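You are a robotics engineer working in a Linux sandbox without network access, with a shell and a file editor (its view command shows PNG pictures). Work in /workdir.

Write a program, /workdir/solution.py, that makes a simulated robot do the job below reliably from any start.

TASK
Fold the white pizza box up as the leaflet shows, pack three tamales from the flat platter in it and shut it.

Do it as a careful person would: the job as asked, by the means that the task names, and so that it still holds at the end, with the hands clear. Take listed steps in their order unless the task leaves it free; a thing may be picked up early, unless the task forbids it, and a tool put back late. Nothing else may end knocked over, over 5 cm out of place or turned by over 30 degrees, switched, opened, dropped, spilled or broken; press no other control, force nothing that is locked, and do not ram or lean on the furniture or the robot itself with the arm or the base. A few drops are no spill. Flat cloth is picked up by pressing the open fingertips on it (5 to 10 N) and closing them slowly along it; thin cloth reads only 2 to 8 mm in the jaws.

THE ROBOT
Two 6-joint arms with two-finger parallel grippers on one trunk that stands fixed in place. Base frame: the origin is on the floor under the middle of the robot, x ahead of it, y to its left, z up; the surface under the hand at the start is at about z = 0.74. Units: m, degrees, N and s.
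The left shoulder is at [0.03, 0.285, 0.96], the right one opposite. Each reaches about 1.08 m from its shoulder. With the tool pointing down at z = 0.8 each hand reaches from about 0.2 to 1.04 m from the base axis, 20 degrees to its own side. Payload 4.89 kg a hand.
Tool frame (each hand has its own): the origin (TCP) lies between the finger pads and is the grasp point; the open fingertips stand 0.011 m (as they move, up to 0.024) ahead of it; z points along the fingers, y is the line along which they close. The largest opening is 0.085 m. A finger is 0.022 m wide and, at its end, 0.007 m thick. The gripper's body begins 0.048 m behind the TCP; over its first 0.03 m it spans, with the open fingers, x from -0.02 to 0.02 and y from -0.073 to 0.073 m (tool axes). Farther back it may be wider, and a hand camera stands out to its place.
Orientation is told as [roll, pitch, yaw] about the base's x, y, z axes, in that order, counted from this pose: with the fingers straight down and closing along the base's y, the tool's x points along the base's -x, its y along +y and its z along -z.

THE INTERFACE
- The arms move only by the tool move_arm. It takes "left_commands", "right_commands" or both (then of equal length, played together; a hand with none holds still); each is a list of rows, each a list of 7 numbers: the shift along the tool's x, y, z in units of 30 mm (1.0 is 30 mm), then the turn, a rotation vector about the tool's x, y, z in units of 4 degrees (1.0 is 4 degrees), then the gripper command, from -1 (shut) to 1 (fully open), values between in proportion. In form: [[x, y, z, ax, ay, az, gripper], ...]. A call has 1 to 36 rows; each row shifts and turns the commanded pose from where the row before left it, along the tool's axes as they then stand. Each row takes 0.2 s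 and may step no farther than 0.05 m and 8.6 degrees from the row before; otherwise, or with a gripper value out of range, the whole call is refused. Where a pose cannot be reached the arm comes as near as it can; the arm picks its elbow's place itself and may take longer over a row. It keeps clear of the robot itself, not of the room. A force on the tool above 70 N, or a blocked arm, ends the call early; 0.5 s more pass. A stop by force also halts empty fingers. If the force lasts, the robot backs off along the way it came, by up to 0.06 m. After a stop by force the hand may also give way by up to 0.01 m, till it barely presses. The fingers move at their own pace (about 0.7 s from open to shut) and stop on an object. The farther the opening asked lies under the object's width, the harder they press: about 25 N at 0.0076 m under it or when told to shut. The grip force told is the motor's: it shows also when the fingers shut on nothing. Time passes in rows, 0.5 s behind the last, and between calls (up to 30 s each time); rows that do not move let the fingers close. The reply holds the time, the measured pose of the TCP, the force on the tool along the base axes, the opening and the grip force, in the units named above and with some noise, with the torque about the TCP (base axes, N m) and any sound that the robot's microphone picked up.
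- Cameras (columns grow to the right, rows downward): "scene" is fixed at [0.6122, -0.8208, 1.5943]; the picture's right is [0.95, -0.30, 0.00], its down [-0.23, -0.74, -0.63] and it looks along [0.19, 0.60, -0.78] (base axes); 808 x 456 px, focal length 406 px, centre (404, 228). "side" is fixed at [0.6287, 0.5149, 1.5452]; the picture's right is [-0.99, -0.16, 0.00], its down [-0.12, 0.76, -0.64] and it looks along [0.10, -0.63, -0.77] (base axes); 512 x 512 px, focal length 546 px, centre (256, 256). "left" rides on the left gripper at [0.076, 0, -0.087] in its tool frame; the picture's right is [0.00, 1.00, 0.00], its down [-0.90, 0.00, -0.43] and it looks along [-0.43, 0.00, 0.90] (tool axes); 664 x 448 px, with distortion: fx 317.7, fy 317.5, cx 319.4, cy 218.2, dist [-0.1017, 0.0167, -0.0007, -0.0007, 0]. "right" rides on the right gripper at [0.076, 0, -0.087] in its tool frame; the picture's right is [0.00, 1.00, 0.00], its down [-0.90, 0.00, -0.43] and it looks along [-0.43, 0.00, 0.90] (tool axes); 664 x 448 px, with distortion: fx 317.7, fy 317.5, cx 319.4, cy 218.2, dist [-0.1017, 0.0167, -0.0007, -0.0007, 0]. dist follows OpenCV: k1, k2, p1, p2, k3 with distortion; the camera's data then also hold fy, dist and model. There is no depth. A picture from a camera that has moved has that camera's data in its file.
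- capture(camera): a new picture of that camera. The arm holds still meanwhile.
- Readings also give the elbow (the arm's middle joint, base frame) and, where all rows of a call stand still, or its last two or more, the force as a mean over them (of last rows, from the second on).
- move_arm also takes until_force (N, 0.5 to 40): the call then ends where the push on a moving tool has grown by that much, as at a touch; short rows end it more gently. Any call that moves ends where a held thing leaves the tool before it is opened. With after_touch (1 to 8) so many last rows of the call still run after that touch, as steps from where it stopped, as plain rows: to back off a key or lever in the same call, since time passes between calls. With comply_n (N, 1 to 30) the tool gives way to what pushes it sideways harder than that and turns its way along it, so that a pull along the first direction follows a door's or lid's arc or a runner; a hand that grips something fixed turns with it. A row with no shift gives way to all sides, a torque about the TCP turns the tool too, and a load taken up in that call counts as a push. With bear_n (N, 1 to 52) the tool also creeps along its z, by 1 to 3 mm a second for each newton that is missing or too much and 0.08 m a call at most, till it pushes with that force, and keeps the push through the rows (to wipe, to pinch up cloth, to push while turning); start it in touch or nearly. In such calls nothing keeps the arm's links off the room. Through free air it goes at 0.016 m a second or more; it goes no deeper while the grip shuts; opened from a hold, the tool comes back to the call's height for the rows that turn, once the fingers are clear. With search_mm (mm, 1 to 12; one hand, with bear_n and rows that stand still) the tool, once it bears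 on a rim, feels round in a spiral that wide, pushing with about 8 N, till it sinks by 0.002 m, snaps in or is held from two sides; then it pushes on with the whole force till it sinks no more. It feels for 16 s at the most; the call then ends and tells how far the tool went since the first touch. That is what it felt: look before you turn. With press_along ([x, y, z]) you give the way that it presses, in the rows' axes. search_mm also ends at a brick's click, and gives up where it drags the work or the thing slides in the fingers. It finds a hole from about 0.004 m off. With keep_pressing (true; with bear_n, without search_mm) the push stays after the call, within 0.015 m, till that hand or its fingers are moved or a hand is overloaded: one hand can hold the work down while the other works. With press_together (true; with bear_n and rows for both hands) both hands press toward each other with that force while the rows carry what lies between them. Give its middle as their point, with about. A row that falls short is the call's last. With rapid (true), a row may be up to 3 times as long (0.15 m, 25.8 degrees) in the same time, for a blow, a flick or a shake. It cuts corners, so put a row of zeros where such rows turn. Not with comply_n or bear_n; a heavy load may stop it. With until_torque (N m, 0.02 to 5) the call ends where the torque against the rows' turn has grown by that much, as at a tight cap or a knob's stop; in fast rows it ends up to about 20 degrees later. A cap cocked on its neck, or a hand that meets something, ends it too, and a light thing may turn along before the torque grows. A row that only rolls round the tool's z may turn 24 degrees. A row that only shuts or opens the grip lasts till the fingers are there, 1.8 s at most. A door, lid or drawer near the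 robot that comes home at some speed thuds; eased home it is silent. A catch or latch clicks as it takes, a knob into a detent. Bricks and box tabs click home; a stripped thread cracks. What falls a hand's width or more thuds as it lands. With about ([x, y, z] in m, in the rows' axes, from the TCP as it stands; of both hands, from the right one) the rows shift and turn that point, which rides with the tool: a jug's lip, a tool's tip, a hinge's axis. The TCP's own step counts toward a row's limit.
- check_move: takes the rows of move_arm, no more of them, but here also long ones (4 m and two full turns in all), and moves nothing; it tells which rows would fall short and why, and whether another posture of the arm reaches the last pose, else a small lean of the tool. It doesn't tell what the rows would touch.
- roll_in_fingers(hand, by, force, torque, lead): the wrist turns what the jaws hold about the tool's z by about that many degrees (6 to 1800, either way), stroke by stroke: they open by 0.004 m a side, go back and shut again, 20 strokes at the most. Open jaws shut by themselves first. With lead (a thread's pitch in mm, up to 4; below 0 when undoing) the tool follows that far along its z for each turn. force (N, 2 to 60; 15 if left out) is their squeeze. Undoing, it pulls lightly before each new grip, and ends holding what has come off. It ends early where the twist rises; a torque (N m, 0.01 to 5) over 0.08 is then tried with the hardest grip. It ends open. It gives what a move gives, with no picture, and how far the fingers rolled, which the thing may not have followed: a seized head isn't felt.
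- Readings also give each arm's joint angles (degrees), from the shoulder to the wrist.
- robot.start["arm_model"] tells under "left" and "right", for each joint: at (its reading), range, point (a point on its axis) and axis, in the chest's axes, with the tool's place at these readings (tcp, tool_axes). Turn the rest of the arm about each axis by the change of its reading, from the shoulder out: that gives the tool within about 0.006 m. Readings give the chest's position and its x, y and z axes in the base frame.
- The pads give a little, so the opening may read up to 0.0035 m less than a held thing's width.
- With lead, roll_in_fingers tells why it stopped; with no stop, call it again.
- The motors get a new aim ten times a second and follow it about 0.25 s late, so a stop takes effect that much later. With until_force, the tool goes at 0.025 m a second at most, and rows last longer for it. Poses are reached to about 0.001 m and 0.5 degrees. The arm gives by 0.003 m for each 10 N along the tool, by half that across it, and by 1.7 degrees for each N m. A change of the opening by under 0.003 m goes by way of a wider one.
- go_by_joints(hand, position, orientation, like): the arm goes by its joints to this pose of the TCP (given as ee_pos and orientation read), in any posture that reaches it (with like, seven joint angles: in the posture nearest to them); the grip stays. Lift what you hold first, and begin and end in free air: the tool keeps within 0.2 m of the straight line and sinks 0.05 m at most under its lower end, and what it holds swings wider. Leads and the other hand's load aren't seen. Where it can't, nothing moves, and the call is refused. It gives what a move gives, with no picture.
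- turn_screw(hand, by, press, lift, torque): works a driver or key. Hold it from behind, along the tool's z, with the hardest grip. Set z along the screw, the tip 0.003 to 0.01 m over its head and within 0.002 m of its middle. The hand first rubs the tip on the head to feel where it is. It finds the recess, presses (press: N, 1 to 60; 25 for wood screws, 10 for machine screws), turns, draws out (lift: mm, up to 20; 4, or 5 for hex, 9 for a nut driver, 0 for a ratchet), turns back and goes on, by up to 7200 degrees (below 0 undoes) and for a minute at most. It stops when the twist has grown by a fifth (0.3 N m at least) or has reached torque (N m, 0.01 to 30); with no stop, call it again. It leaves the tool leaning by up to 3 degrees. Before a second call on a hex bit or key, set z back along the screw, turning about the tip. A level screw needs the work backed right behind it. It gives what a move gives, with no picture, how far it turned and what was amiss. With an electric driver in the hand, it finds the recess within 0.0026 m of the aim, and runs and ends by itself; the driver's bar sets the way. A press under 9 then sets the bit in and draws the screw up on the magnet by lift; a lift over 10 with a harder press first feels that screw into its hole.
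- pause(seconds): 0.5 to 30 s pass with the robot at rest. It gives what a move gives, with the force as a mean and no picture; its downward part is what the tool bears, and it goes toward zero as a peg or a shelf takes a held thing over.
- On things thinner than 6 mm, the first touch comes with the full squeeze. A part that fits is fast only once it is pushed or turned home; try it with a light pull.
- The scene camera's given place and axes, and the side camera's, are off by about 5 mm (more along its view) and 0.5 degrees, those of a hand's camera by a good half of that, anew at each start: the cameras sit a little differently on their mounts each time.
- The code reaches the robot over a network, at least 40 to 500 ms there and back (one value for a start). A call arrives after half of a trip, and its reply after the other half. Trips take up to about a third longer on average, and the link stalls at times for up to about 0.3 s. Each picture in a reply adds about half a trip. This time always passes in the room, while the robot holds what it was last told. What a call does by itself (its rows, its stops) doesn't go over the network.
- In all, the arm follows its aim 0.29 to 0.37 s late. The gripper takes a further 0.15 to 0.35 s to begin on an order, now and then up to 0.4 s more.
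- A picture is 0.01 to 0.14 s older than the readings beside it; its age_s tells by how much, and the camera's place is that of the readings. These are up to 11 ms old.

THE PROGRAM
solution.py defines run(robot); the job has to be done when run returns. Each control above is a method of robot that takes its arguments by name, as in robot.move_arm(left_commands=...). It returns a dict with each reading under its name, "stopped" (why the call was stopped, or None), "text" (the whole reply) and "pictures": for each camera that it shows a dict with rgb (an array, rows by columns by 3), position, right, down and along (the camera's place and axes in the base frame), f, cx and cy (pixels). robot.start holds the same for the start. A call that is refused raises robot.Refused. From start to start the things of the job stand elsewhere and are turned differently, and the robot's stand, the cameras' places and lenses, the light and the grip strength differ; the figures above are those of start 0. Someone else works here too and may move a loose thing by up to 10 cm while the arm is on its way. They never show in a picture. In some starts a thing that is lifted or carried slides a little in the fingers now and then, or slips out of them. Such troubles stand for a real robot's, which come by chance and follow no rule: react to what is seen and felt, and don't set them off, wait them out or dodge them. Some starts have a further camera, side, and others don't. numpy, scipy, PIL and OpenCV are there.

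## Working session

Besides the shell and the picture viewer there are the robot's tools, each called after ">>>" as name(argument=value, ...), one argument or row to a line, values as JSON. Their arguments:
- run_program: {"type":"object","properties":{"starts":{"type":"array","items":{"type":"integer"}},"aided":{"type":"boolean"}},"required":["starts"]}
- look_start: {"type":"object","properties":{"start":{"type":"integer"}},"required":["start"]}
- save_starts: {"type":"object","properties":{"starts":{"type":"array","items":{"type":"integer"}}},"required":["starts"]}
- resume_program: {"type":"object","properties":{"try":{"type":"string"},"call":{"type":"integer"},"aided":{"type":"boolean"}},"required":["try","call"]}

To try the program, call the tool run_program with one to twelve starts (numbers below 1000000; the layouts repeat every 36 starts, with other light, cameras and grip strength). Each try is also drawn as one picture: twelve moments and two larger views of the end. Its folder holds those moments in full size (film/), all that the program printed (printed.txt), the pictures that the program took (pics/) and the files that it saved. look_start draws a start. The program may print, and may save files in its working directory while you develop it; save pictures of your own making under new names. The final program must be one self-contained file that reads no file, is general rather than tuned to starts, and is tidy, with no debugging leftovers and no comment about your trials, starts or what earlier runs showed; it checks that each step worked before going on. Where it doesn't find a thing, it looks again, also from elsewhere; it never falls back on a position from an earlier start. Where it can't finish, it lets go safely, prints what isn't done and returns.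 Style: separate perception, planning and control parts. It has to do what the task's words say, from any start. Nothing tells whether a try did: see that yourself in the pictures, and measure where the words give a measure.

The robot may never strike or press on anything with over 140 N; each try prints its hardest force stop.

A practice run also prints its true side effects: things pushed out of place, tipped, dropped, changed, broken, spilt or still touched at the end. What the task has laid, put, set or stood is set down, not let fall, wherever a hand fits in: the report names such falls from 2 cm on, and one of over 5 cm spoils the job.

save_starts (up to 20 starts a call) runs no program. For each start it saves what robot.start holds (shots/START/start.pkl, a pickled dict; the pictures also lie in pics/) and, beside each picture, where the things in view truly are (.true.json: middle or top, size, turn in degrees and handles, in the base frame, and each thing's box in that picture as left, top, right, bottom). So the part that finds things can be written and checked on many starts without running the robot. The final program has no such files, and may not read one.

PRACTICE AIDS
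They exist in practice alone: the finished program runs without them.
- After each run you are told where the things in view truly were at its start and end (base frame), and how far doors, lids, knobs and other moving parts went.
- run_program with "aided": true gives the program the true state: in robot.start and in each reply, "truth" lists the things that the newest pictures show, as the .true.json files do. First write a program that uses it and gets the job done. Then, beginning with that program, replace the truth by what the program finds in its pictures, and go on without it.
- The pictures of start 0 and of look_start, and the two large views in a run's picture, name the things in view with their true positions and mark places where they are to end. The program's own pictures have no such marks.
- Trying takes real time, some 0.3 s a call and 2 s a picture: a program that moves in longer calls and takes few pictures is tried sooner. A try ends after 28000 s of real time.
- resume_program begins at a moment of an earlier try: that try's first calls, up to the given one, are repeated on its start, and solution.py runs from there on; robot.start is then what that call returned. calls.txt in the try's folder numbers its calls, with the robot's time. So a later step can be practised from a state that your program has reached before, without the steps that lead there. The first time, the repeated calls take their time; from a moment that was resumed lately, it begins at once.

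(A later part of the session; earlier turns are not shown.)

>>> run_program(
  starts=[0,36,72,108],
  aided=true,
)

```text
start 0: the program ran to its end; ended at 389 s after 162 calls; force stops 0; side effects: tamale box lid is still touched; picture: runs/027_start0/film.png
truly, at the start (base frame, m): white pizza box middle [0.751, -0.257, 0.741], turned -171.0 degrees; tamale middle [0.725, 0.111, 0.759], turned 137.0 degrees; white pizza box inside top [0.751, -0.258, 0.743], turned -171.0 degrees; tamale middle [0.835, 0.214, 0.759], turned 136.0 degrees; tamale middle [0.78, 0.162, 0.759], turned 131.0 degrees; white pizza box right side middle [0.639, -0.274, 0.741], turned to 0.0 degrees (shut 90.0, open 0.0); white pizza box right back ear middle [0.657, -0.39, 0.741], turned to 0.0 degrees (shut 90.0, open 0.0); white pizza box right front ear middle [0.621, -0.158, 0.741], turned to -0.0 degrees (shut 90.0, open 0.0); flat platter middle [0.78, 0.162, 0.744], turned 133.0 degrees; white pizza box back wall middle [0.769, -0.373, 0.741], turned to -0.0 degrees (shut 90.0, open 0.0); white pizza box front wall middle [0.733, -0.14, 0.741], turned to -0.0 degrees (shut 90.0, open 0.0); white pizza box right lid wing middle [0.685, -0.504, 0.741], turned to 0.0 degrees (shut 90.0, open 0.0); white pizza box wall top middle [0.728, -0.11, 0.741], turned to -0.0 degrees (shut 90.0, open 0.0); white pizza box inner wall middle [0.724, -0.081, 0.741], turned to -0.0 degrees (shut 90.0, open 0.0); white pizza box lid middle [0.786, -0.485, 0.741], turned to 0.0 degrees (shut 90.0, open 0.0); white pizza box left side middle [0.863, -0.239, 0.741], turned to 0.0 degrees (shut 90.0, open 0.0)
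truly, at the end (base frame, m): white pizza box middle [0.676, -0.116, 0.741], turned -179.0 degrees; tamale middle [0.674, -0.071, 0.754], turned -179.0 degrees; white pizza box inside top [0.676, -0.117, 0.743], turned -179.0 degrees; tamale middle [0.676, -0.121, 0.754], turned -179.0 degrees; tamale middle [0.679, -0.177, 0.754], turned -179.0 degrees; white pizza box lid middle [0.676, -0.123, 0.817], turned to 74.5 degrees (shut 90.0, open 0.0); white pizza box lid flap middle [0.674, -0.034, 0.818], turned to 90.1 degrees (shut 90.0, open 0.0); white pizza box wall top middle [0.674, -0.027, 0.794], turned to 93.9 degrees (shut 90.0, open 0.0); white pizza box inner wall middle [0.674, -0.031, 0.768], turned to 85.3 degrees (shut 90.0, open 0.0); white pizza box left lid wing middle [0.757, -0.112, 0.798], turned to 92.5 degrees (shut 90.0, open 0.0); white pizza box right lid wing middle [0.594, -0.116, 0.798], turned to 89.9 degrees (shut 90.0, open 0.0); white pizza box front wall middle [0.674, -0.024, 0.768], turned to 89.4 degrees (shut 90.0, open 0.0); white pizza box left front ear middle [0.731, -0.026, 0.768], turned to 89.6 degrees (shut 90.0, open 0.0); white pizza box right front ear middle [0.616, -0.029, 0.768], turned to 89.6 degrees (shut 90.0, open 0.0); white pizza box left side middle [0.762, -0.114, 0.768], turned to 89.6 degrees (shut 90.0, open 0.0); white pizza box right side middle [0.589, -0.118, 0.768], turned to 89.6 degrees (shut 90.0, open 0.0)
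truly, parts that move: white pizza box right side turns from 90 (shut) to 0 (open) degrees: 0 at the start, 0 to 154.2 on the way, 89.6 at the end; white pizza box right back ear turns from 90 (shut) to 0 (open) degrees: 0 at the start, -56.3 to 161.9 on the way, 88.4 at the end; white pizza box right front ear turns from 90 (shut) to 0 (open) degrees: -0 at the start, -56.3 to 165.4 on the way, 89.6 at the end; white pizza box back wall turns from 90 (shut) to 0 (open) degrees: -0 at the start, -1 to 90.5 on the way, 90.5 at the end; white pizza box front wall turns from 90 (shut) to 0 (open) degrees: -0 at the start, -0.1 to 90.8 on the way, 89.4 at the end; white pizza box right lid wing turns from 90 (shut) to 0 (open) degrees: 0 at the start, 0 to 155.6 on the way, 89.9 at the end; white pizza box wall top turns from 90 (shut) to 0 (open) degrees: -0 at the start, -0 to 97.1 on the way, 93.9 at the end; white pizza box inner wall turns from 90 (shut) to 0 (open) degrees: -0 at the start, -0 to 109.7 on the way, 85.3 at the end

start 36: the program ran to its end; ended at 477 s after 174 calls; force stops 0; side effects: none; picture: runs/027_start36/film.png
truly, at the start (base frame, m): white pizza box middle [0.751, -0.257, 0.741], turned -171.0 degrees; tamale middle [0.725, 0.111, 0.759], turned 137.0 degrees; white pizza box inside top [0.751, -0.258, 0.743], turned -171.0 degrees; tamale middle [0.835, 0.214, 0.759], turned 136.0 degrees; tamale middle [0.78, 0.162, 0.759], turned 131.0 degrees; white pizza box right front ear middle [0.621, -0.158, 0.741], turned to -0.0 degrees (shut 90.0, open 0.0); white pizza box right side middle [0.639, -0.274, 0.741], turned to 0.0 degrees (shut 90.0, open 0.0); white pizza box front wall middle [0.733,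 -0.14, 0.741], turned to -0.0 degrees (shut 90.0, open 0.0); white pizza box wall top middle [0.728, -0.11, 0.741], turned to -0.0 degrees (shut 90.0, open 0.0); white pizza box inner wall middle [0.724, -0.081, 0.741], turned to -0.0 degrees (shut 90.0, open 0.0); white pizza box right back ear middle [0.657, -0.39, 0.741], turned to 0.0 degrees (shut 90.0, open 0.0); flat platter middle [0.78, 0.162, 0.744], turned 133.0 degrees; white pizza box back wall middle [0.769, -0.373, 0.741], turned to -0.0 degrees (shut 90.0, open 0.0); white pizza box left front ear middle [0.845, -0.123, 0.741], turned to -0.0 degrees (shut 90.0, open 0.0); white pizza box left side middle [0.863, -0.239, 0.741], turned to 0.0 degrees (shut 90.0, open 0.0); white pizza box right lid wing middle [0.685, -0.504, 0.741], turned to 0.0 degrees (shut 90.0, open 0.0)
truly, at the end (base frame, m): white pizza box middle [0.676, -0.112, 0.741], turned -180.0 degrees; tamale middle [0.677, -0.067, 0.754], turned -180.0 degrees; white pizza box inside top [0.676, -0.113, 0.743], turned -180.0 degrees; tamale middle [0.674, -0.118, 0.754], turned -179.0 degrees; tamale middle [0.676, -0.173, 0.754], turned 180.0 degrees; white pizza box lid flap middle [0.676, -0.163, 0.938], turned to 100.6 degrees (shut 90.0, open 0.0); white pizza box wall top middle [0.676, -0.023, 0.794], turned to 91.1 degrees (shut 90.0, open 0.0); white pizza box front wall middle [0.676, -0.02, 0.768], turned to 89.5 degrees (shut 90.0, open 0.0); white pizza box left front ear middle [0.734, -0.023, 0.768], turned to 89.6 degrees (shut 90.0, open 0.0); flat platter middle [0.78, 0.162, 0.744], turned 133.0 degrees; white pizza box inner wall middle [0.676, -0.027, 0.768], turned to 88.1 degrees (shut 90.0, open 0.0);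 white pizza box lid middle [0.676, -0.209, 0.866], turned to 54.7 degrees (shut 90.0, open 0.0); white pizza box right front ear middle [0.619, -0.023, 0.768], turned to 89.6 degrees (shut 90.0, open 0.0); white pizza box left lid wing middle [0.757, -0.188, 0.863], turned to 92.4 degrees (shut 90.0, open 0.0); white pizza box right lid wing middle [0.594, -0.188, 0.863], turned to 89.9 degrees (shut 90.0, open 0.0); white pizza box left side middle [0.763, -0.111, 0.768], turned to 89.6 degrees (shut 90.0, open 0.0)
truly, parts that move: white pizza box right front ear turns from 90 (shut) to 0 (open) degrees: -0 at the start, -50.8 to 163.1 on the way, 89.6 at the end; white pizza box right side turns from 90 (shut) to 0 (open) degrees: 0 at the start, -0.1 to 152.6 on the way, 89.6 at the end; white pizza box front wall turns from 90 (shut) to 0 (open) degrees: -0 at the start, -0.1 to 90.9 on the way, 89.5 at the end; white pizza box wall top turns from 90 (shut) to 0 (open) degrees: -0 at the start, -0 to 97.3 on the way, 91.1 at the end; white pizza box inner wall turns from 90 (shut) to 0 (open) degrees: -0 at the start, -0 to 109.4 on the way, 88.1 at the end; white pizza box right back ear turns from 90 (shut) to 0 (open) degrees: 0 at the start, -50.8 to 167.3 on the way, 90.4 at the end; white pizza box back wall turns from 90 (shut) to 0 (open) degrees: -0 at the start, -0.9 to 90.5 on the way, 90.5 at the end; white pizza box left front ear turns from 90 (shut) to 0 (open) degrees: -0 at the start, -27.9 to 161.1 on the way, 89.6 at the end

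start 72: the program ran to its end; ended at 395 s after 169 calls; force stops 0; side effects: tamale box lid is still touched; picture: runs/027_start72/film.png
truly, at the start (base frame, m): white pizza box middle [0.751, -0.257, 0.741], turned -171.0 degrees; tamale middle [0.725, 0.111, 0.759], turned 137.0 degrees; white pizza box inside top [0.751, -0.258, 0.743], turned -171.0 degrees; tamale middle [0.835, 0.214, 0.759], turned 136.0 degrees; tamale middle [0.78, 0.162, 0.759], turned 131.0 degrees; white pizza box right front ear middle [0.621, -0.158, 0.741], turned to -0.0 degrees (shut 90.0, open 0.0); white pizza box right side middle [0.639, -0.274, 0.741], turned to 0.0 degrees (shut 90.0, open 0.0); white pizza box front wall middle [0.733, -0.14, 0.741], turned to -0.0 degrees (shut 90.0, open 0.0); white pizza box wall top middle [0.728, -0.11, 0.741], turned to -0.0 degrees (shut 90.0, open 0.0); flat platter middle [0.78, 0.162, 0.744], turned 133.0 degrees; white pizza box inner wall middle [0.724, -0.081, 0.741], turned to -0.0 degrees (shut 90.0, open 0.0); white pizza box right back ear middle [0.657, -0.39, 0.741], turned to 0.0 degrees (shut 90.0, open 0.0); white pizza box back wall middle [0.769, -0.373, 0.741], turned to -0.0 degrees (shut 90.0, open 0.0); white pizza box left front ear middle [0.845, -0.123, 0.741], turned to -0.0 degrees (shut 90.0, open 0.0); white pizza box left side middle [0.863, -0.239, 0.741], turned to 0.0 degrees (shut 90.0, open 0.0); white pizza box left back ear middle [0.881, -0.355, 0.741], turned to 0.0 degrees (shut 90.0, open 0.0)
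truly, at the end (base frame, m): white pizza box middle [0.682, -0.118, 0.741], turned -180.0 degrees; tamale middle [0.682, -0.07, 0.754], turned -179.0 degrees; white pizza box inside top [0.682, -0.12, 0.743], turned -180.0 degrees; tamale middle [0.683, -0.125, 0.754], turned -180.0 degrees; tamale middle [0.684, -0.18, 0.754], turned -180.0 degrees; white pizza box lid flap middle [0.683, -0.17, 0.939], turned to 99.7 degrees (shut 90.0, open 0.0); white pizza box wall top middle [0.682, -0.03, 0.795], turned to 88.6 degrees (shut 90.0, open 0.0); white pizza box front wall middle [0.682, -0.026, 0.768], turned to 89.5 degrees (shut 90.0, open 0.0); white pizza box left front ear middle [0.74, -0.03, 0.768], turned to 89.6 degrees (shut 90.0, open 0.0); white pizza box inner wall middle [0.682, -0.033, 0.769], turned to 90.6 degrees (shut 90.0, open 0.0); flat platter middle [0.78, 0.162, 0.744], turned 133.0 degrees; white pizza box lid middle [0.683, -0.215, 0.867], turned to 53.7 degrees (shut 90.0, open 0.0); white pizza box right front ear middle [0.625, -0.03, 0.768], turned to 89.6 degrees (shut 90.0, open 0.0); white pizza box right lid wing middle [0.601, -0.194, 0.864], turned to 89.8 degrees (shut 90.0, open 0.0); white pizza box left lid wing middle [0.764, -0.194, 0.864], turned to 90.9 degrees (shut 90.0, open 0.0); white pizza box right side middle [0.596, -0.118, 0.768], turned to 89.4 degrees (shut 90.0, open 0.0)
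truly, parts that move: white pizza box right front ear turns from 90 (shut) to 0 (open) degrees: -0 at the start, -51.3 to 166.8 on the way, 89.6 at the end; white pizza box right side turns from 90 (shut) to 0 (open) degrees: 0 at the start, -0.1 to 152.8 on the way, 89.4 at the end; white pizza box front wall turns from 90 (shut) to 0 (open) degrees: -0 at the start, -0.1 to 91 on the way, 89.5 at the end; white pizza box wall top turns from 90 (shut) to 0 (open) degrees: -0 at the start, -0 to 97.2 on the way, 88.6 at the end; white pizza box inner wall turns from 90 (shut) to 0 (open) degrees: -0 at the start, -0.2 to 109.9 on the way, 90.6 at the end; white pizza box right back ear turns from 90 (shut) to 0 (open) degrees: 0 at the start, -51.3 to 167.6 on the way, 88.9 at the end; white pizza box back wall turns from 90 (shut) to 0 (open) degrees: -0 at the start, -1.1 to 90.5 on the way, 90.5 at the end; white pizza box left front ear turns from 90 (shut) to 0 (open) degrees: -0 at the start, -28.1 to 162.6 on the way, 89.6 at the end

start 108: the program ran to its end; ended at 458 s after 168 calls; force stops 0; side effects: tamale box lid is still touched; picture: runs/027_start108/film.png
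truly, at the start (base frame, m): white pizza box middle [0.751, -0.257, 0.741], turned -171.0 degrees; tamale middle [0.725, 0.111, 0.759], turned 137.0 degrees; white pizza box inside top [0.751, -0.258, 0.743], turned -171.0 degrees; tamale middle [0.835, 0.214, 0.759], turned 136.0 degrees; tamale middle [0.78, 0.162, 0.759], turned 131.0 degrees; white pizza box right front ear middle [0.621, -0.158, 0.741], turned to -0.0 degrees (shut 90.0, open 0.0); white pizza box right side middle [0.639, -0.274, 0.741], turned to 0.0 degrees (shut 90.0, open 0.0); white pizza box right back ear middle [0.657, -0.39, 0.741], turned to 0.0 degrees (shut 90.0, open 0.0); white pizza box front wall middle [0.733, -0.14, 0.741], turned to -0.0 degrees (shut 90.0, open 0.0); white pizza box wall top middle [0.728, -0.11, 0.741], turned to -0.0 degrees (shut 90.0, open 0.0); white pizza box inner wall middle [0.724, -0.081, 0.741], turned to -0.0 degrees (shut 90.0, open 0.0); white pizza box back wall middle [0.769, -0.373, 0.741], turned to -0.0 degrees (shut 90.0, open 0.0); flat platter middle [0.78, 0.162, 0.744], turned 133.0 degrees; white pizza box left front ear middle [0.845, -0.123, 0.741], turned to -0.0 degrees (shut 90.0, open 0.0); white pizza box left side middle [0.863, -0.239, 0.741], turned to 0.0 degrees (shut 90.0, open 0.0); white pizza box right lid wing middle [0.685, -0.504, 0.741], turned to 0.0 degrees (shut 90.0, open 0.0)
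truly, at the end (base frame, m): white pizza box middle [0.678, -0.115, 0.741], turned -179.0 degrees; tamale middle [0.678, -0.072, 0.754], turned -179.0 degrees; white pizza box inside top [0.678, -0.116, 0.743], turned -179.0 degrees; tamale middle [0.679, -0.12, 0.754], turned -179.0 degrees; tamale middle [0.682, -0.177, 0.754], turned -179.0 degrees; white pizza box lid flap middle [0.679, -0.167, 0.939], turned to 97.0 degrees (shut 90.0, open 0.0); white pizza box wall top middle [0.677, -0.026, 0.795], turned to 86.3 degrees (shut 90.0, open 0.0); white pizza box front wall middle [0.677, -0.023, 0.768], turned to 89.5 degrees (shut 90.0, open 0.0); white pizza box left front ear middle [0.735, -0.026, 0.768], turned to 89.6 degrees (shut 90.0, open 0.0); white pizza box inner wall middle [0.677, -0.03, 0.769], turned to 92.9 degrees (shut 90.0, open 0.0); flat platter middle [0.78, 0.162, 0.744], turned 133.0 degrees; white pizza box lid middle [0.68, -0.213, 0.866], turned to 55.1 degrees (shut 90.0, open 0.0); white pizza box right front ear middle [0.62, -0.027, 0.768], turned to 89.6 degrees (shut 90.0, open 0.0); white pizza box right lid wing middle [0.597, -0.193, 0.863], turned to 89.6 degrees (shut 90.0, open 0.0); white pizza box left lid wing middle [0.761, -0.191, 0.863], turned to 90.3 degrees (shut 90.0, open 0.0); white pizza box right side middle [0.592, -0.116, 0.768], turned to 89.7 degrees (shut 90.0, open 0.0)
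truly, parts that move: white pizza box right front ear turns from 90 (shut) to 0 (open) degrees: -0 at the start, -53.9 to 162.9 on the way, 89.6 at the end; white pizza box right side turns from 90 (shut) to 0 (open) degrees: 0 at the start, 0 to 153.5 on the way, 89.7 at the end; white pizza box right back ear turns from 90 (shut) to 0 (open) degrees: 0 at the start, -53.8 to 164.5 on the way, 88.6 at the end; white pizza box front wall turns from 90 (shut) to 0 (open) degrees: -0 at the start, -0.1 to 90.5 on the way, 89.5 at the end; white pizza box wall top turns from 90 (shut) to 0 (open) degrees: -0 at the start, -0 to 97.3 on the way, 86.3 at the end; white pizza box inner wall turns from 90 (shut) to 0 (open) degrees: -0 at the start, -0 to 109.8 on the way, 92.9 at the end; white pizza box back wall turns from 90 (shut) to 0 (open) degrees: -0 at the start, -0.9 to 90.5 on the way, 90.5 at the end; white pizza box left front ear turns from 90 (shut) to 0 (open) degrees: -0 at the start, -27.9 to 161.4 on the way, 89.6 at the end
```

```bash
cd /workdir; F='s/ (RB|LB)=(8[5-9]|9[0-2])//g; s/ (RS|LS|RF|LF|FW|WT|IW)=(89|90|91)//g'; for s in 0 36 72 108; do echo == $s; grep -E "variant|\[(up\]|pinch|press[0-9]|lid|press\]|off|TROUBLE)|'heard|left the" runs/027_start$s/log.txt | sed -E "$F; s/\|L .*\|R/|R/" | sed -n '1p;4,99p' | cut -c1-130; done
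```

```text
== 0
variant 0
#57 148s [up] 686,-212,-177 RS=85 LS=82 FW=85 WT=13 IW=5 |R -2.6,-2.9,26
#64 164s [pinch 15.3] 686,-211,-177 LS=88 WT=74 IW=96 |R -3.0,-0.1,25
#66 169s [pinch 12.6] 686,-211,-177 LS=88 WT=70 IW=104 |R -0.9,-0.9,26
#68 173s [pinch 12.3] 686,-211,-177 LS=88 WT=69 IW=105 |R -2.3,-0.2,25
#73 183s [press52 9.3] 687,-215,-177,t1 LS=88 WT=74 IW=107 |R -1.1,-0.9,15
#74 {'heard': 'click, click'}
#74 184s [press45 9.5] 687,-215,-177 WT=82 IW=99 |R -5,-3,29 heard:click, click
#75 186s [press39 9.5] 687,-215,-177,t1 WT=93 IW=87 |R -8,-4,36
#77 190s [off] 687,-215,-177 WT=94 IW=87 |R 0.6,0.6,0.0
#157 380s [lid35] 676,-116,-179 WT=92 IW=88 LID=35 RW=90 LW=92 FL=99 |R -0.1,-0.4,-0.2
#159 384s [lid55] 676,-116,-179 IW=88 LID=53 RW=90 LW=92 FL=90 |R 0.2,-1.5,-0.6
#160 387s [lid70] 676,-116,-179 IW=88 LID=68 RW=90 LW=92 FL=90 |R 0.3,0.1,-0.1
#161 388s [lid76] 676,-116,-179 IW=88 LID=74 RW=90 LW=92 FL=90 |R 0.9,-3,4
#162 389s [lid82] 676,-116,-179 WT=94 IW=85 LID=74 RW=90 LW=92 FL=90 |R -10,-11,36
#162 389s [TROUBLE] 676,-116,-179 WT=94 IW=85 LID=74 RW=90 LW=92 FL=90 |R -10,-11,36
== 36
variant 2
#58 175s [up] 681,-209,-179 RS=85 LS=82 FW=84 WT=13 IW=4 |R -3,-1.9,28
#65 192s [pinch 14.8] 681,-207,-179 LS=88 WT=75 IW=96 |R -4,1.9,28
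#67 198s [pinch 9.4] 682,-208,-179 LS=88 WT=71 IW=109 |R -1.7,0.4,26
#71 207s [press52 9.4] 682,-210,-179,t1 LS=88 WT=72 IW=108 |R -5,-1.5,17
#72 209s [press45 9.4] 682,-210,-179 LS=88 WT=74 IW=106 |R -9,-2.6,28
#73 {'heard': 'click, click'}
#73 211s [press39 9.8] 683,-210,-179 WT=85 IW=96 |R -8,-3,40 heard:click, click
#74 213s [press33 9.8] 683,-210,-179,t1 WT=94 IW=86 |R -11,-2.5,50
#76 218s [off] 683,-210,-179 WT=94 IW=86 |R 0.0,-0.1,-0.7
#159 448s [lid35] 676,-111,-180 WT=93 IW=88 LID=34 RW=90 LW=92 FL=101 |R 0.7,-0.7,0.6
#161 454s [lid55] 676,-111,-180 IW=88 LID=53 RW=90 LW=92 FL=101 |R 0.2,-0.8,0.5
#162 456s [lid70] 676,-111,-180 IW=88 LID=68 RW=90 LW=92 FL=101 |R 0.2,-1.3,0.7
#163 458s [lid76] 676,-111,-180 IW=88 LID=75 RW=90 LW=92 FL=101 |R 1.0,-1.2,0.5
#164 460s [lid82] 676,-111,-180 IW=88 LID=81 RW=90 LW=92 FL=101 |R 0.2,0.1,1.1
#165 462s [lid90] 676,-112,-180 IW=88 LID=89 RW=90 LW=92 FL=101 |R 0.9,1.3,0.8
#166 463s [press] 676,-112,-180 IW=88 LID=90 RW=90 LW=92 FL=101 |R -0.5,1.8,1.1
#167 465s [press] 676,-112,-180 IW=88 LID=91 RW=90 LW=92 FL=101 |R 0.7,-1.1,0.7
#170 467s [off] 676,-112,-180 IW=88 LID=88 RW=90 LW=92 FL=101 |R -0.2,-1.5,0.9
#171 469s [off] 676,-112,-180 IW=88 LID=86 RW=90 LW=92 FL=101 |R -0.7,-1.0,0.2
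#172 470s [off] 676,-112,-180 IW=88 LID=81 RW=90 LW=92 FL=101 |R -0.1,-0.6,0.3
#173 473s [off] 676,-112,-180 IW=88 LID=55 RW=90 LW=92 FL=101 |R -0.3,0.5,0.5
== 72
variant 3
#57 149s [up] 684,-212,-178 RS=85 LS=82 LF=88 LB=84 FW=83 WT=16 IW=5 |R -4,-6,25
#64 163s [pinch 13.8] 685,-211,-179 LS=88 LB=84 WT=71 IW=102 |R -1.6,-1.8,24
#66 168s [pinch 9.6] 685,-211,-179 LS=88 LB=84 WT=69 IW=110 |R -0.8,-1.5,24
#71 177s [press52 9.1] 686,-214,-178 LS=88 LB=84 WT=71 IW=109 |R -1.8,-0.5,16
#72 179s [press45 9.1] 687,-214,-178 LS=88 LB=84 WT=73 IW=107 |R -8,-4,29
#73 {'heard': 'click, click'}
#73 180s [press39 9.5] 687,-214,-178,t1 LB=84 WT=82 IW=99 |R -10,-3,40 heard:click, click
#74 182s [press33 9.5] 687,-214,-178,t1 LB=84 |R -13,-5,49
#76 186s [off] 687,-215,-178 LB=84 WT=92 |R -0.3,-0.5,-0.2
#154 372s [lid35] 682,-118,-180 LID=34 RW=90 LW=91 FL=100 |R -0.3,0.6,1.1
#156 377s [lid55] 682,-118,-180 LID=54 RW=90 LW=91 FL=100 |R -0.8,0.1,0.4
#157 379s [lid70] 682,-118,-180 LID=68 RW=90 LW=91 FL=100 |R 0.3,0.5,-0.2
#158 381s [lid76] 682,-118,-180 LID=76 RW=90 LW=91 FL=100 |R -0.2,-0.6,0.3
#159 382s [lid82] 682,-118,-180 LID=81 RW=90 LW=91 FL=100 |R 0.7,-0.1,1.1
#160 384s [lid90] 682,-118,-180 LID=90 RW=90 LW=91 FL=100 |R 0.2,0.1,1.1
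#161 385s [press] 682,-118,-180 LID=90 RW=90 LW=91 FL=100 |R -0.1,0.4,1.2
#162 386s [press] 682,-118,-180 LID=92 RW=90 LW=91 FL=100 |R -0.5,0.6,0.7
#165 387s [off] 682,-118,-180 LID=89 RW=90 LW=91 FL=100 |R 0.2,0.3,0.6
#166 388s [off] 682,-118,-180 LID=86 RW=90 LW=91 FL=100 |R -0.5,-0.2,0.9
#167 389s [off] 682,-118,-180 LID=81 RW=90 LW=91 FL=100 |R 0.2,-0.7,0.2
#168 391s [off] 682,-118,-180 LID=54 RW=90 LW=91 FL=100 |R 0.4,0.5,-0.8
== 108
variant 1
#59 176s [up] 684,-214,-178 RS=86 LS=82 FW=87 WT=9 IW=4 |R -5,-2.0,25
#66 194s [pinch 9.4] 685,-213,-178 LS=88 WT=70 IW=110 |R -2.4,1.0,24
#71 {'heard': 'click, click'}
#71 205s [press52 9.5] 685,-216,-178 WT=80 IW=100 |R -5,-2.5,13 heard:click, click
#72 207s [press45 9.5] 685,-216,-178,t1 WT=87 IW=94 |R -6,-4,23
#74 211s [off] 685,-216,-178 |R 0.3,-0.7,0.3
#153 429s [lid35] 678,-114,-179 WT=88 IW=93 LID=35 RW=90 LW=90 FL=98 |R 0.0,-1.4,0.1
#155 434s [lid55] 678,-114,-179 WT=86 IW=93 LID=54 RW=90 LW=90 FL=97 |R 0.2,-1.1,1.0
#156 437s [lid70] 678,-115,-179 WT=86 IW=93 LID=67 RW=90 LW=90 FL=97 |R 0.1,-0.3,1.2
#157 439s [lid76] 678,-115,-179 WT=86 IW=93 LID=75 RW=90 LW=90 FL=97 |R 0.6,-0.6,0.4
#158 440s [lid82] 678,-115,-179 WT=86 IW=93 LID=81 RW=90 LW=90 FL=97 |R 0.7,-1.2,-0.2
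#159 442s [lid90] 678,-115,-179 WT=86 IW=93 LID=90 RW=90 LW=90 FL=97 |R -0.8,-0.8,1.1
#160 444s [press] 678,-115,-179 WT=86 IW=93 LID=91 RW=90 LW=90 FL=97 |R 0.6,0.3,0.2
#161 445s [press] 678,-115,-179 WT=86 IW=93 LID=92 RW=90 LW=90 FL=97 |R -0.5,-2.2,2.5
#164 448s [off] 678,-115,-179 WT=86 IW=93 LID=89 RW=90 LW=90 FL=97 |R -0.1,-0.3,0.2
#165 449s [off] 678,-115,-179 WT=86 IW=93 LID=87 RW=90 LW=90 FL=97 |R 0.0,-0.1,0.0
#166 451s [off] 678,-115,-179 WT=86 IW=93 LID=81 RW=90 LW=90 FL=97 |R 0.5,-0.4,-0.1
#167 453s [off] 678,-115,-179 WT=86 IW=93 LID=55 RW=90 LW=90 FL=97 |R -0.2,-0.4,-0.6
```

```bash
cd /workdir; ls; cat src/a_geometry.py; cat src/d_control.py
```

```text
__pycache__
dev
last.sh
lg.sh
mk.py
mk.sh
pics
runs
shots
solution.py
src
start0
states.txt
summ.py
"""Fold the pizza box, pack three tamales in it and shut it.

Parts: geometry, perception (hand cameras), planning (poses in the box's frame),
control (arm motion) and the job itself.  The box's frame is in mm: u across the
box, v from its front toward the lid, z up from the table.
"""
import re

import cv2
import numpy as np
from scipy.spatial.transform import Rotation

# ======================================================================== geometry

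HANDS = ("left", "right")
TOOL_DOWN = np.diag([-1.0, 1.0, -1.0])
UP = np.array([0.0, 0.0, 1.0])
MAX_OPENING = 85.0

CARD = 3.0
SIDE_HINGE, SIDE_WIDTH = 86.5, 53.2
END_HINGE, WALL = 91.6, 53.0
EAR_HINGE = 88.1
FRONT_LENGTH = 111.0
LID_HINGE, LID_LENGTH = 144.6, 172.9
WING_HINGE, WING_WIDTH = 82.0, 45.5
FLAP_HINGE, FLAP_WIDTH = 317.5, 45.0


class Trouble(Exception):
    """A step did not go as planned."""


def sind(a):
    return np.sin(np.radians(a))


def cosd(a):
    return np.cos(np.radians(a))


def wrap(a):
    return (a + 180.0) % 360.0 - 180.0


def unit(v):
    v = np.asarray(v, float)
    return v / np.linalg.norm(v)


def turn(axis, degrees):
    return Rotation.from_rotvec(unit(axis) * np.radians(degrees)).as_matrix()


def tool_axes(z, x):
    z = unit(z)
    x = unit(x - z * (x @ z))
    return np.column_stack([x, np.cross(z, x), z])


def tip_ahead(opening):
    """How far the fingertips stand ahead of the TCP (m) at an opening in mm."""
    return np.sqrt(0.0575 ** 2 - (opening / 2000 - 0.0055) ** 2) - 0.0335


class Frame:
    """A level frame on the table, with coordinates in mm."""

    def __init__(self, origin, yaw):
        self.origin = np.array(origin, float)
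        self.yaw = float(yaw)
        self.axes = turn(UP, yaw)

    def point(self, uvz):
        return self.origin + np.asarray(uvz, float) @ self.axes.T / 1000

    def local(self, xyz):
        return (np.asarray(xyz, float) - self.origin) @ self.axes * 1000

    def hand(self, u, v, z, lean=(0, 0), camera=(1, 0), opening=0.0):
        """Pose (TCP, axes, opening) with the middle of the fingertips at u, v, z.

        The hand leans toward `lean` (degrees along u and v), its camera stands toward `camera`.
        """
        along = np.array([-np.tan(np.radians(lean[0])), -np.tan(np.radians(lean[1])), -1.0])
        axes = tool_axes(self.axes @ along, self.axes @ np.array([*camera, 0.0]))
        return self.point((u, v, z)) - axes[:, 2] * tip_ahead(opening), axes, opening


# ========================================================================= control


class Arms:
    """Moves both hands through poses given in the base frame."""

    ROWS_PER_CALL = 36

    def __init__(self, robot):
        self.robot = robot
        self.reading = robot.start
        self.aim = {h: (*self.measured(h), self.opening(h)) for h in HANDS}

    def measured(self, hand):
        axes = Rotation.from_euler("xyz", self.reading[hand + "_orientation"], degrees=True)
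        return np.array(self.reading[hand + "_ee_pos"]), axes.as_matrix() @ TOOL_DOWN

    def opening(self, hand):
        return 1000 * self.reading[hand + "_opening"]

    def force(self, hand):
        return np.array(self.reading[hand + "_ft_force"])

    def adopt(self, hand):
        """Count further rows from where the hand really is."""
        self.aim[hand] = (*self.measured(hand), self.aim[hand][2])

    def wait(self, seconds):
        self.reading = self.robot.pause(seconds=seconds)

    def raised(self, hand, mm):
        position, axes, opening = self.aim[hand]
        return position + UP * mm / 1000, axes, opening

    def move(self, ways, step=45.0, exact=(), carrying=False, **options):
        """Play the hands' lists of poses together, in rows of at most `step` mm.

        Long rows end a millimetre or two off, so the hands named in `exact` end with short ones.
        Returns whether a touch asked for with until_force ended the move.
        """
        steps = step if isinstance(step, dict) else dict.fromkeys(ways, step)
        paths = {h: self._subdivide(h, poses, steps[h], h in exact) for h, poses in ways.items()}
        if self._play(paths, carrying, options):
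            return True
        astray = [h for h in ways if h in exact and np.linalg.norm(self.force(h)) < 2.5
                  and np.linalg.norm(self.measured(h)[0] - self.aim[h][0]) > 0.0014]
        if astray:
            goals = {h: self.aim[h] for h in astray}
            self.aim.update({h: (self.measured(h)[0], *goals[h][1:]) for h in astray})
            self._play({h: self._subdivide(h, [goals[h]], 3.0, True) for h in astray}, carrying, {})
        return False

    def _play(self, paths, carrying, options):
        count = max(map(len, paths.values()))
        paths = {h: path + path[-1:] * (count - len(path)) for h, path in paths.items()}
        for first in range(0, count, self.ROWS_PER_CALL):
            part = {h: path[first:first + self.ROWS_PER_CALL] for h, path in paths.items()}
            self.reading = self.robot.move_arm(
                **{h + "_commands": self._rows(h, path) for h, path in part.items()}, **options)
            self.aim.update({h: path[-1] for h, path in part.items()})
            stopped = self.reading["stopped"] or self._fell_short()
            if not stopped:
                continue
            wanted = dict(self.aim)
            for hand in HANDS:
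                self.adopt(hand)
            if "until_force" in options and "as was asked" in stopped:
                return True
            if "left the tool" not in stopped or carrying:
                raise Trouble(stopped)
            row = min(count - 1, first + int(re.search(r"row (\d+)", stopped).group(1)))
            rest = {h: paths[h][row:] if h in paths else [wanted[h]] for h in HANDS}
            return self._play({h: self._subdivide(h, path[:1], 3.0, False) + path[1:] for h, path in rest.items()},
                              carrying, options)
        return False

    def _fell_short(self):
        return next((f"{key}: {text}" for key, text in self.reading.items()
                     if isinstance(text, str) and key != "text" and "short by" in text), None)

    def _subdivide(self, hand, poses, step, exact, step_degrees=8.4):
        position, axes, _ = self.aim[hand]
        path = []
        for goal, goal_axes, opening in poses:
            swing = Rotation.from_matrix(axes.T @ goal_axes).as_rotvec()
            count = int(np.ceil(max(0.5, 1000 * np.linalg.norm(goal - position) / step,
                                    np.degrees(np.linalg.norm(swing)) / step_degrees)))
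            path += [(position + (goal - position) * t, axes @ Rotation.from_rotvec(swing * t).as_matrix(), opening)
                     for t in np.arange(1, count + 1) / count]
            position, axes = goal, goal_axes
        if exact:
            back = next((p - position for p, _, _ in [self.aim[hand], *path][::-1]
                         if np.linalg.norm(p - position) > 0.001), UP * 0.002)
            back *= min(1.0, 0.004 / np.linalg.norm(back))
            path[-1:] = [(position + back * t, *path[-1][1:]) for t in (1.0, 0.75, 0.5, 0.25, 0.0)]
        return path

    def _rows(self, hand, path):
        position, axes, _ = self.aim[hand]
        rows = []
        for goal, goal_axes, opening in path:
            shift = axes.T @ (goal - position) / 0.03
            swing = Rotation.from_matrix(axes.T @ goal_axes).as_rotvec(degrees=True) / 4
            grip = np.clip(2 * opening / MAX_OPENING - 1, -1, 1)
            rows.append([float(x) for x in (*shift, *swing, grip)])
            position, axes = goal, goal_axes
        return rows
```

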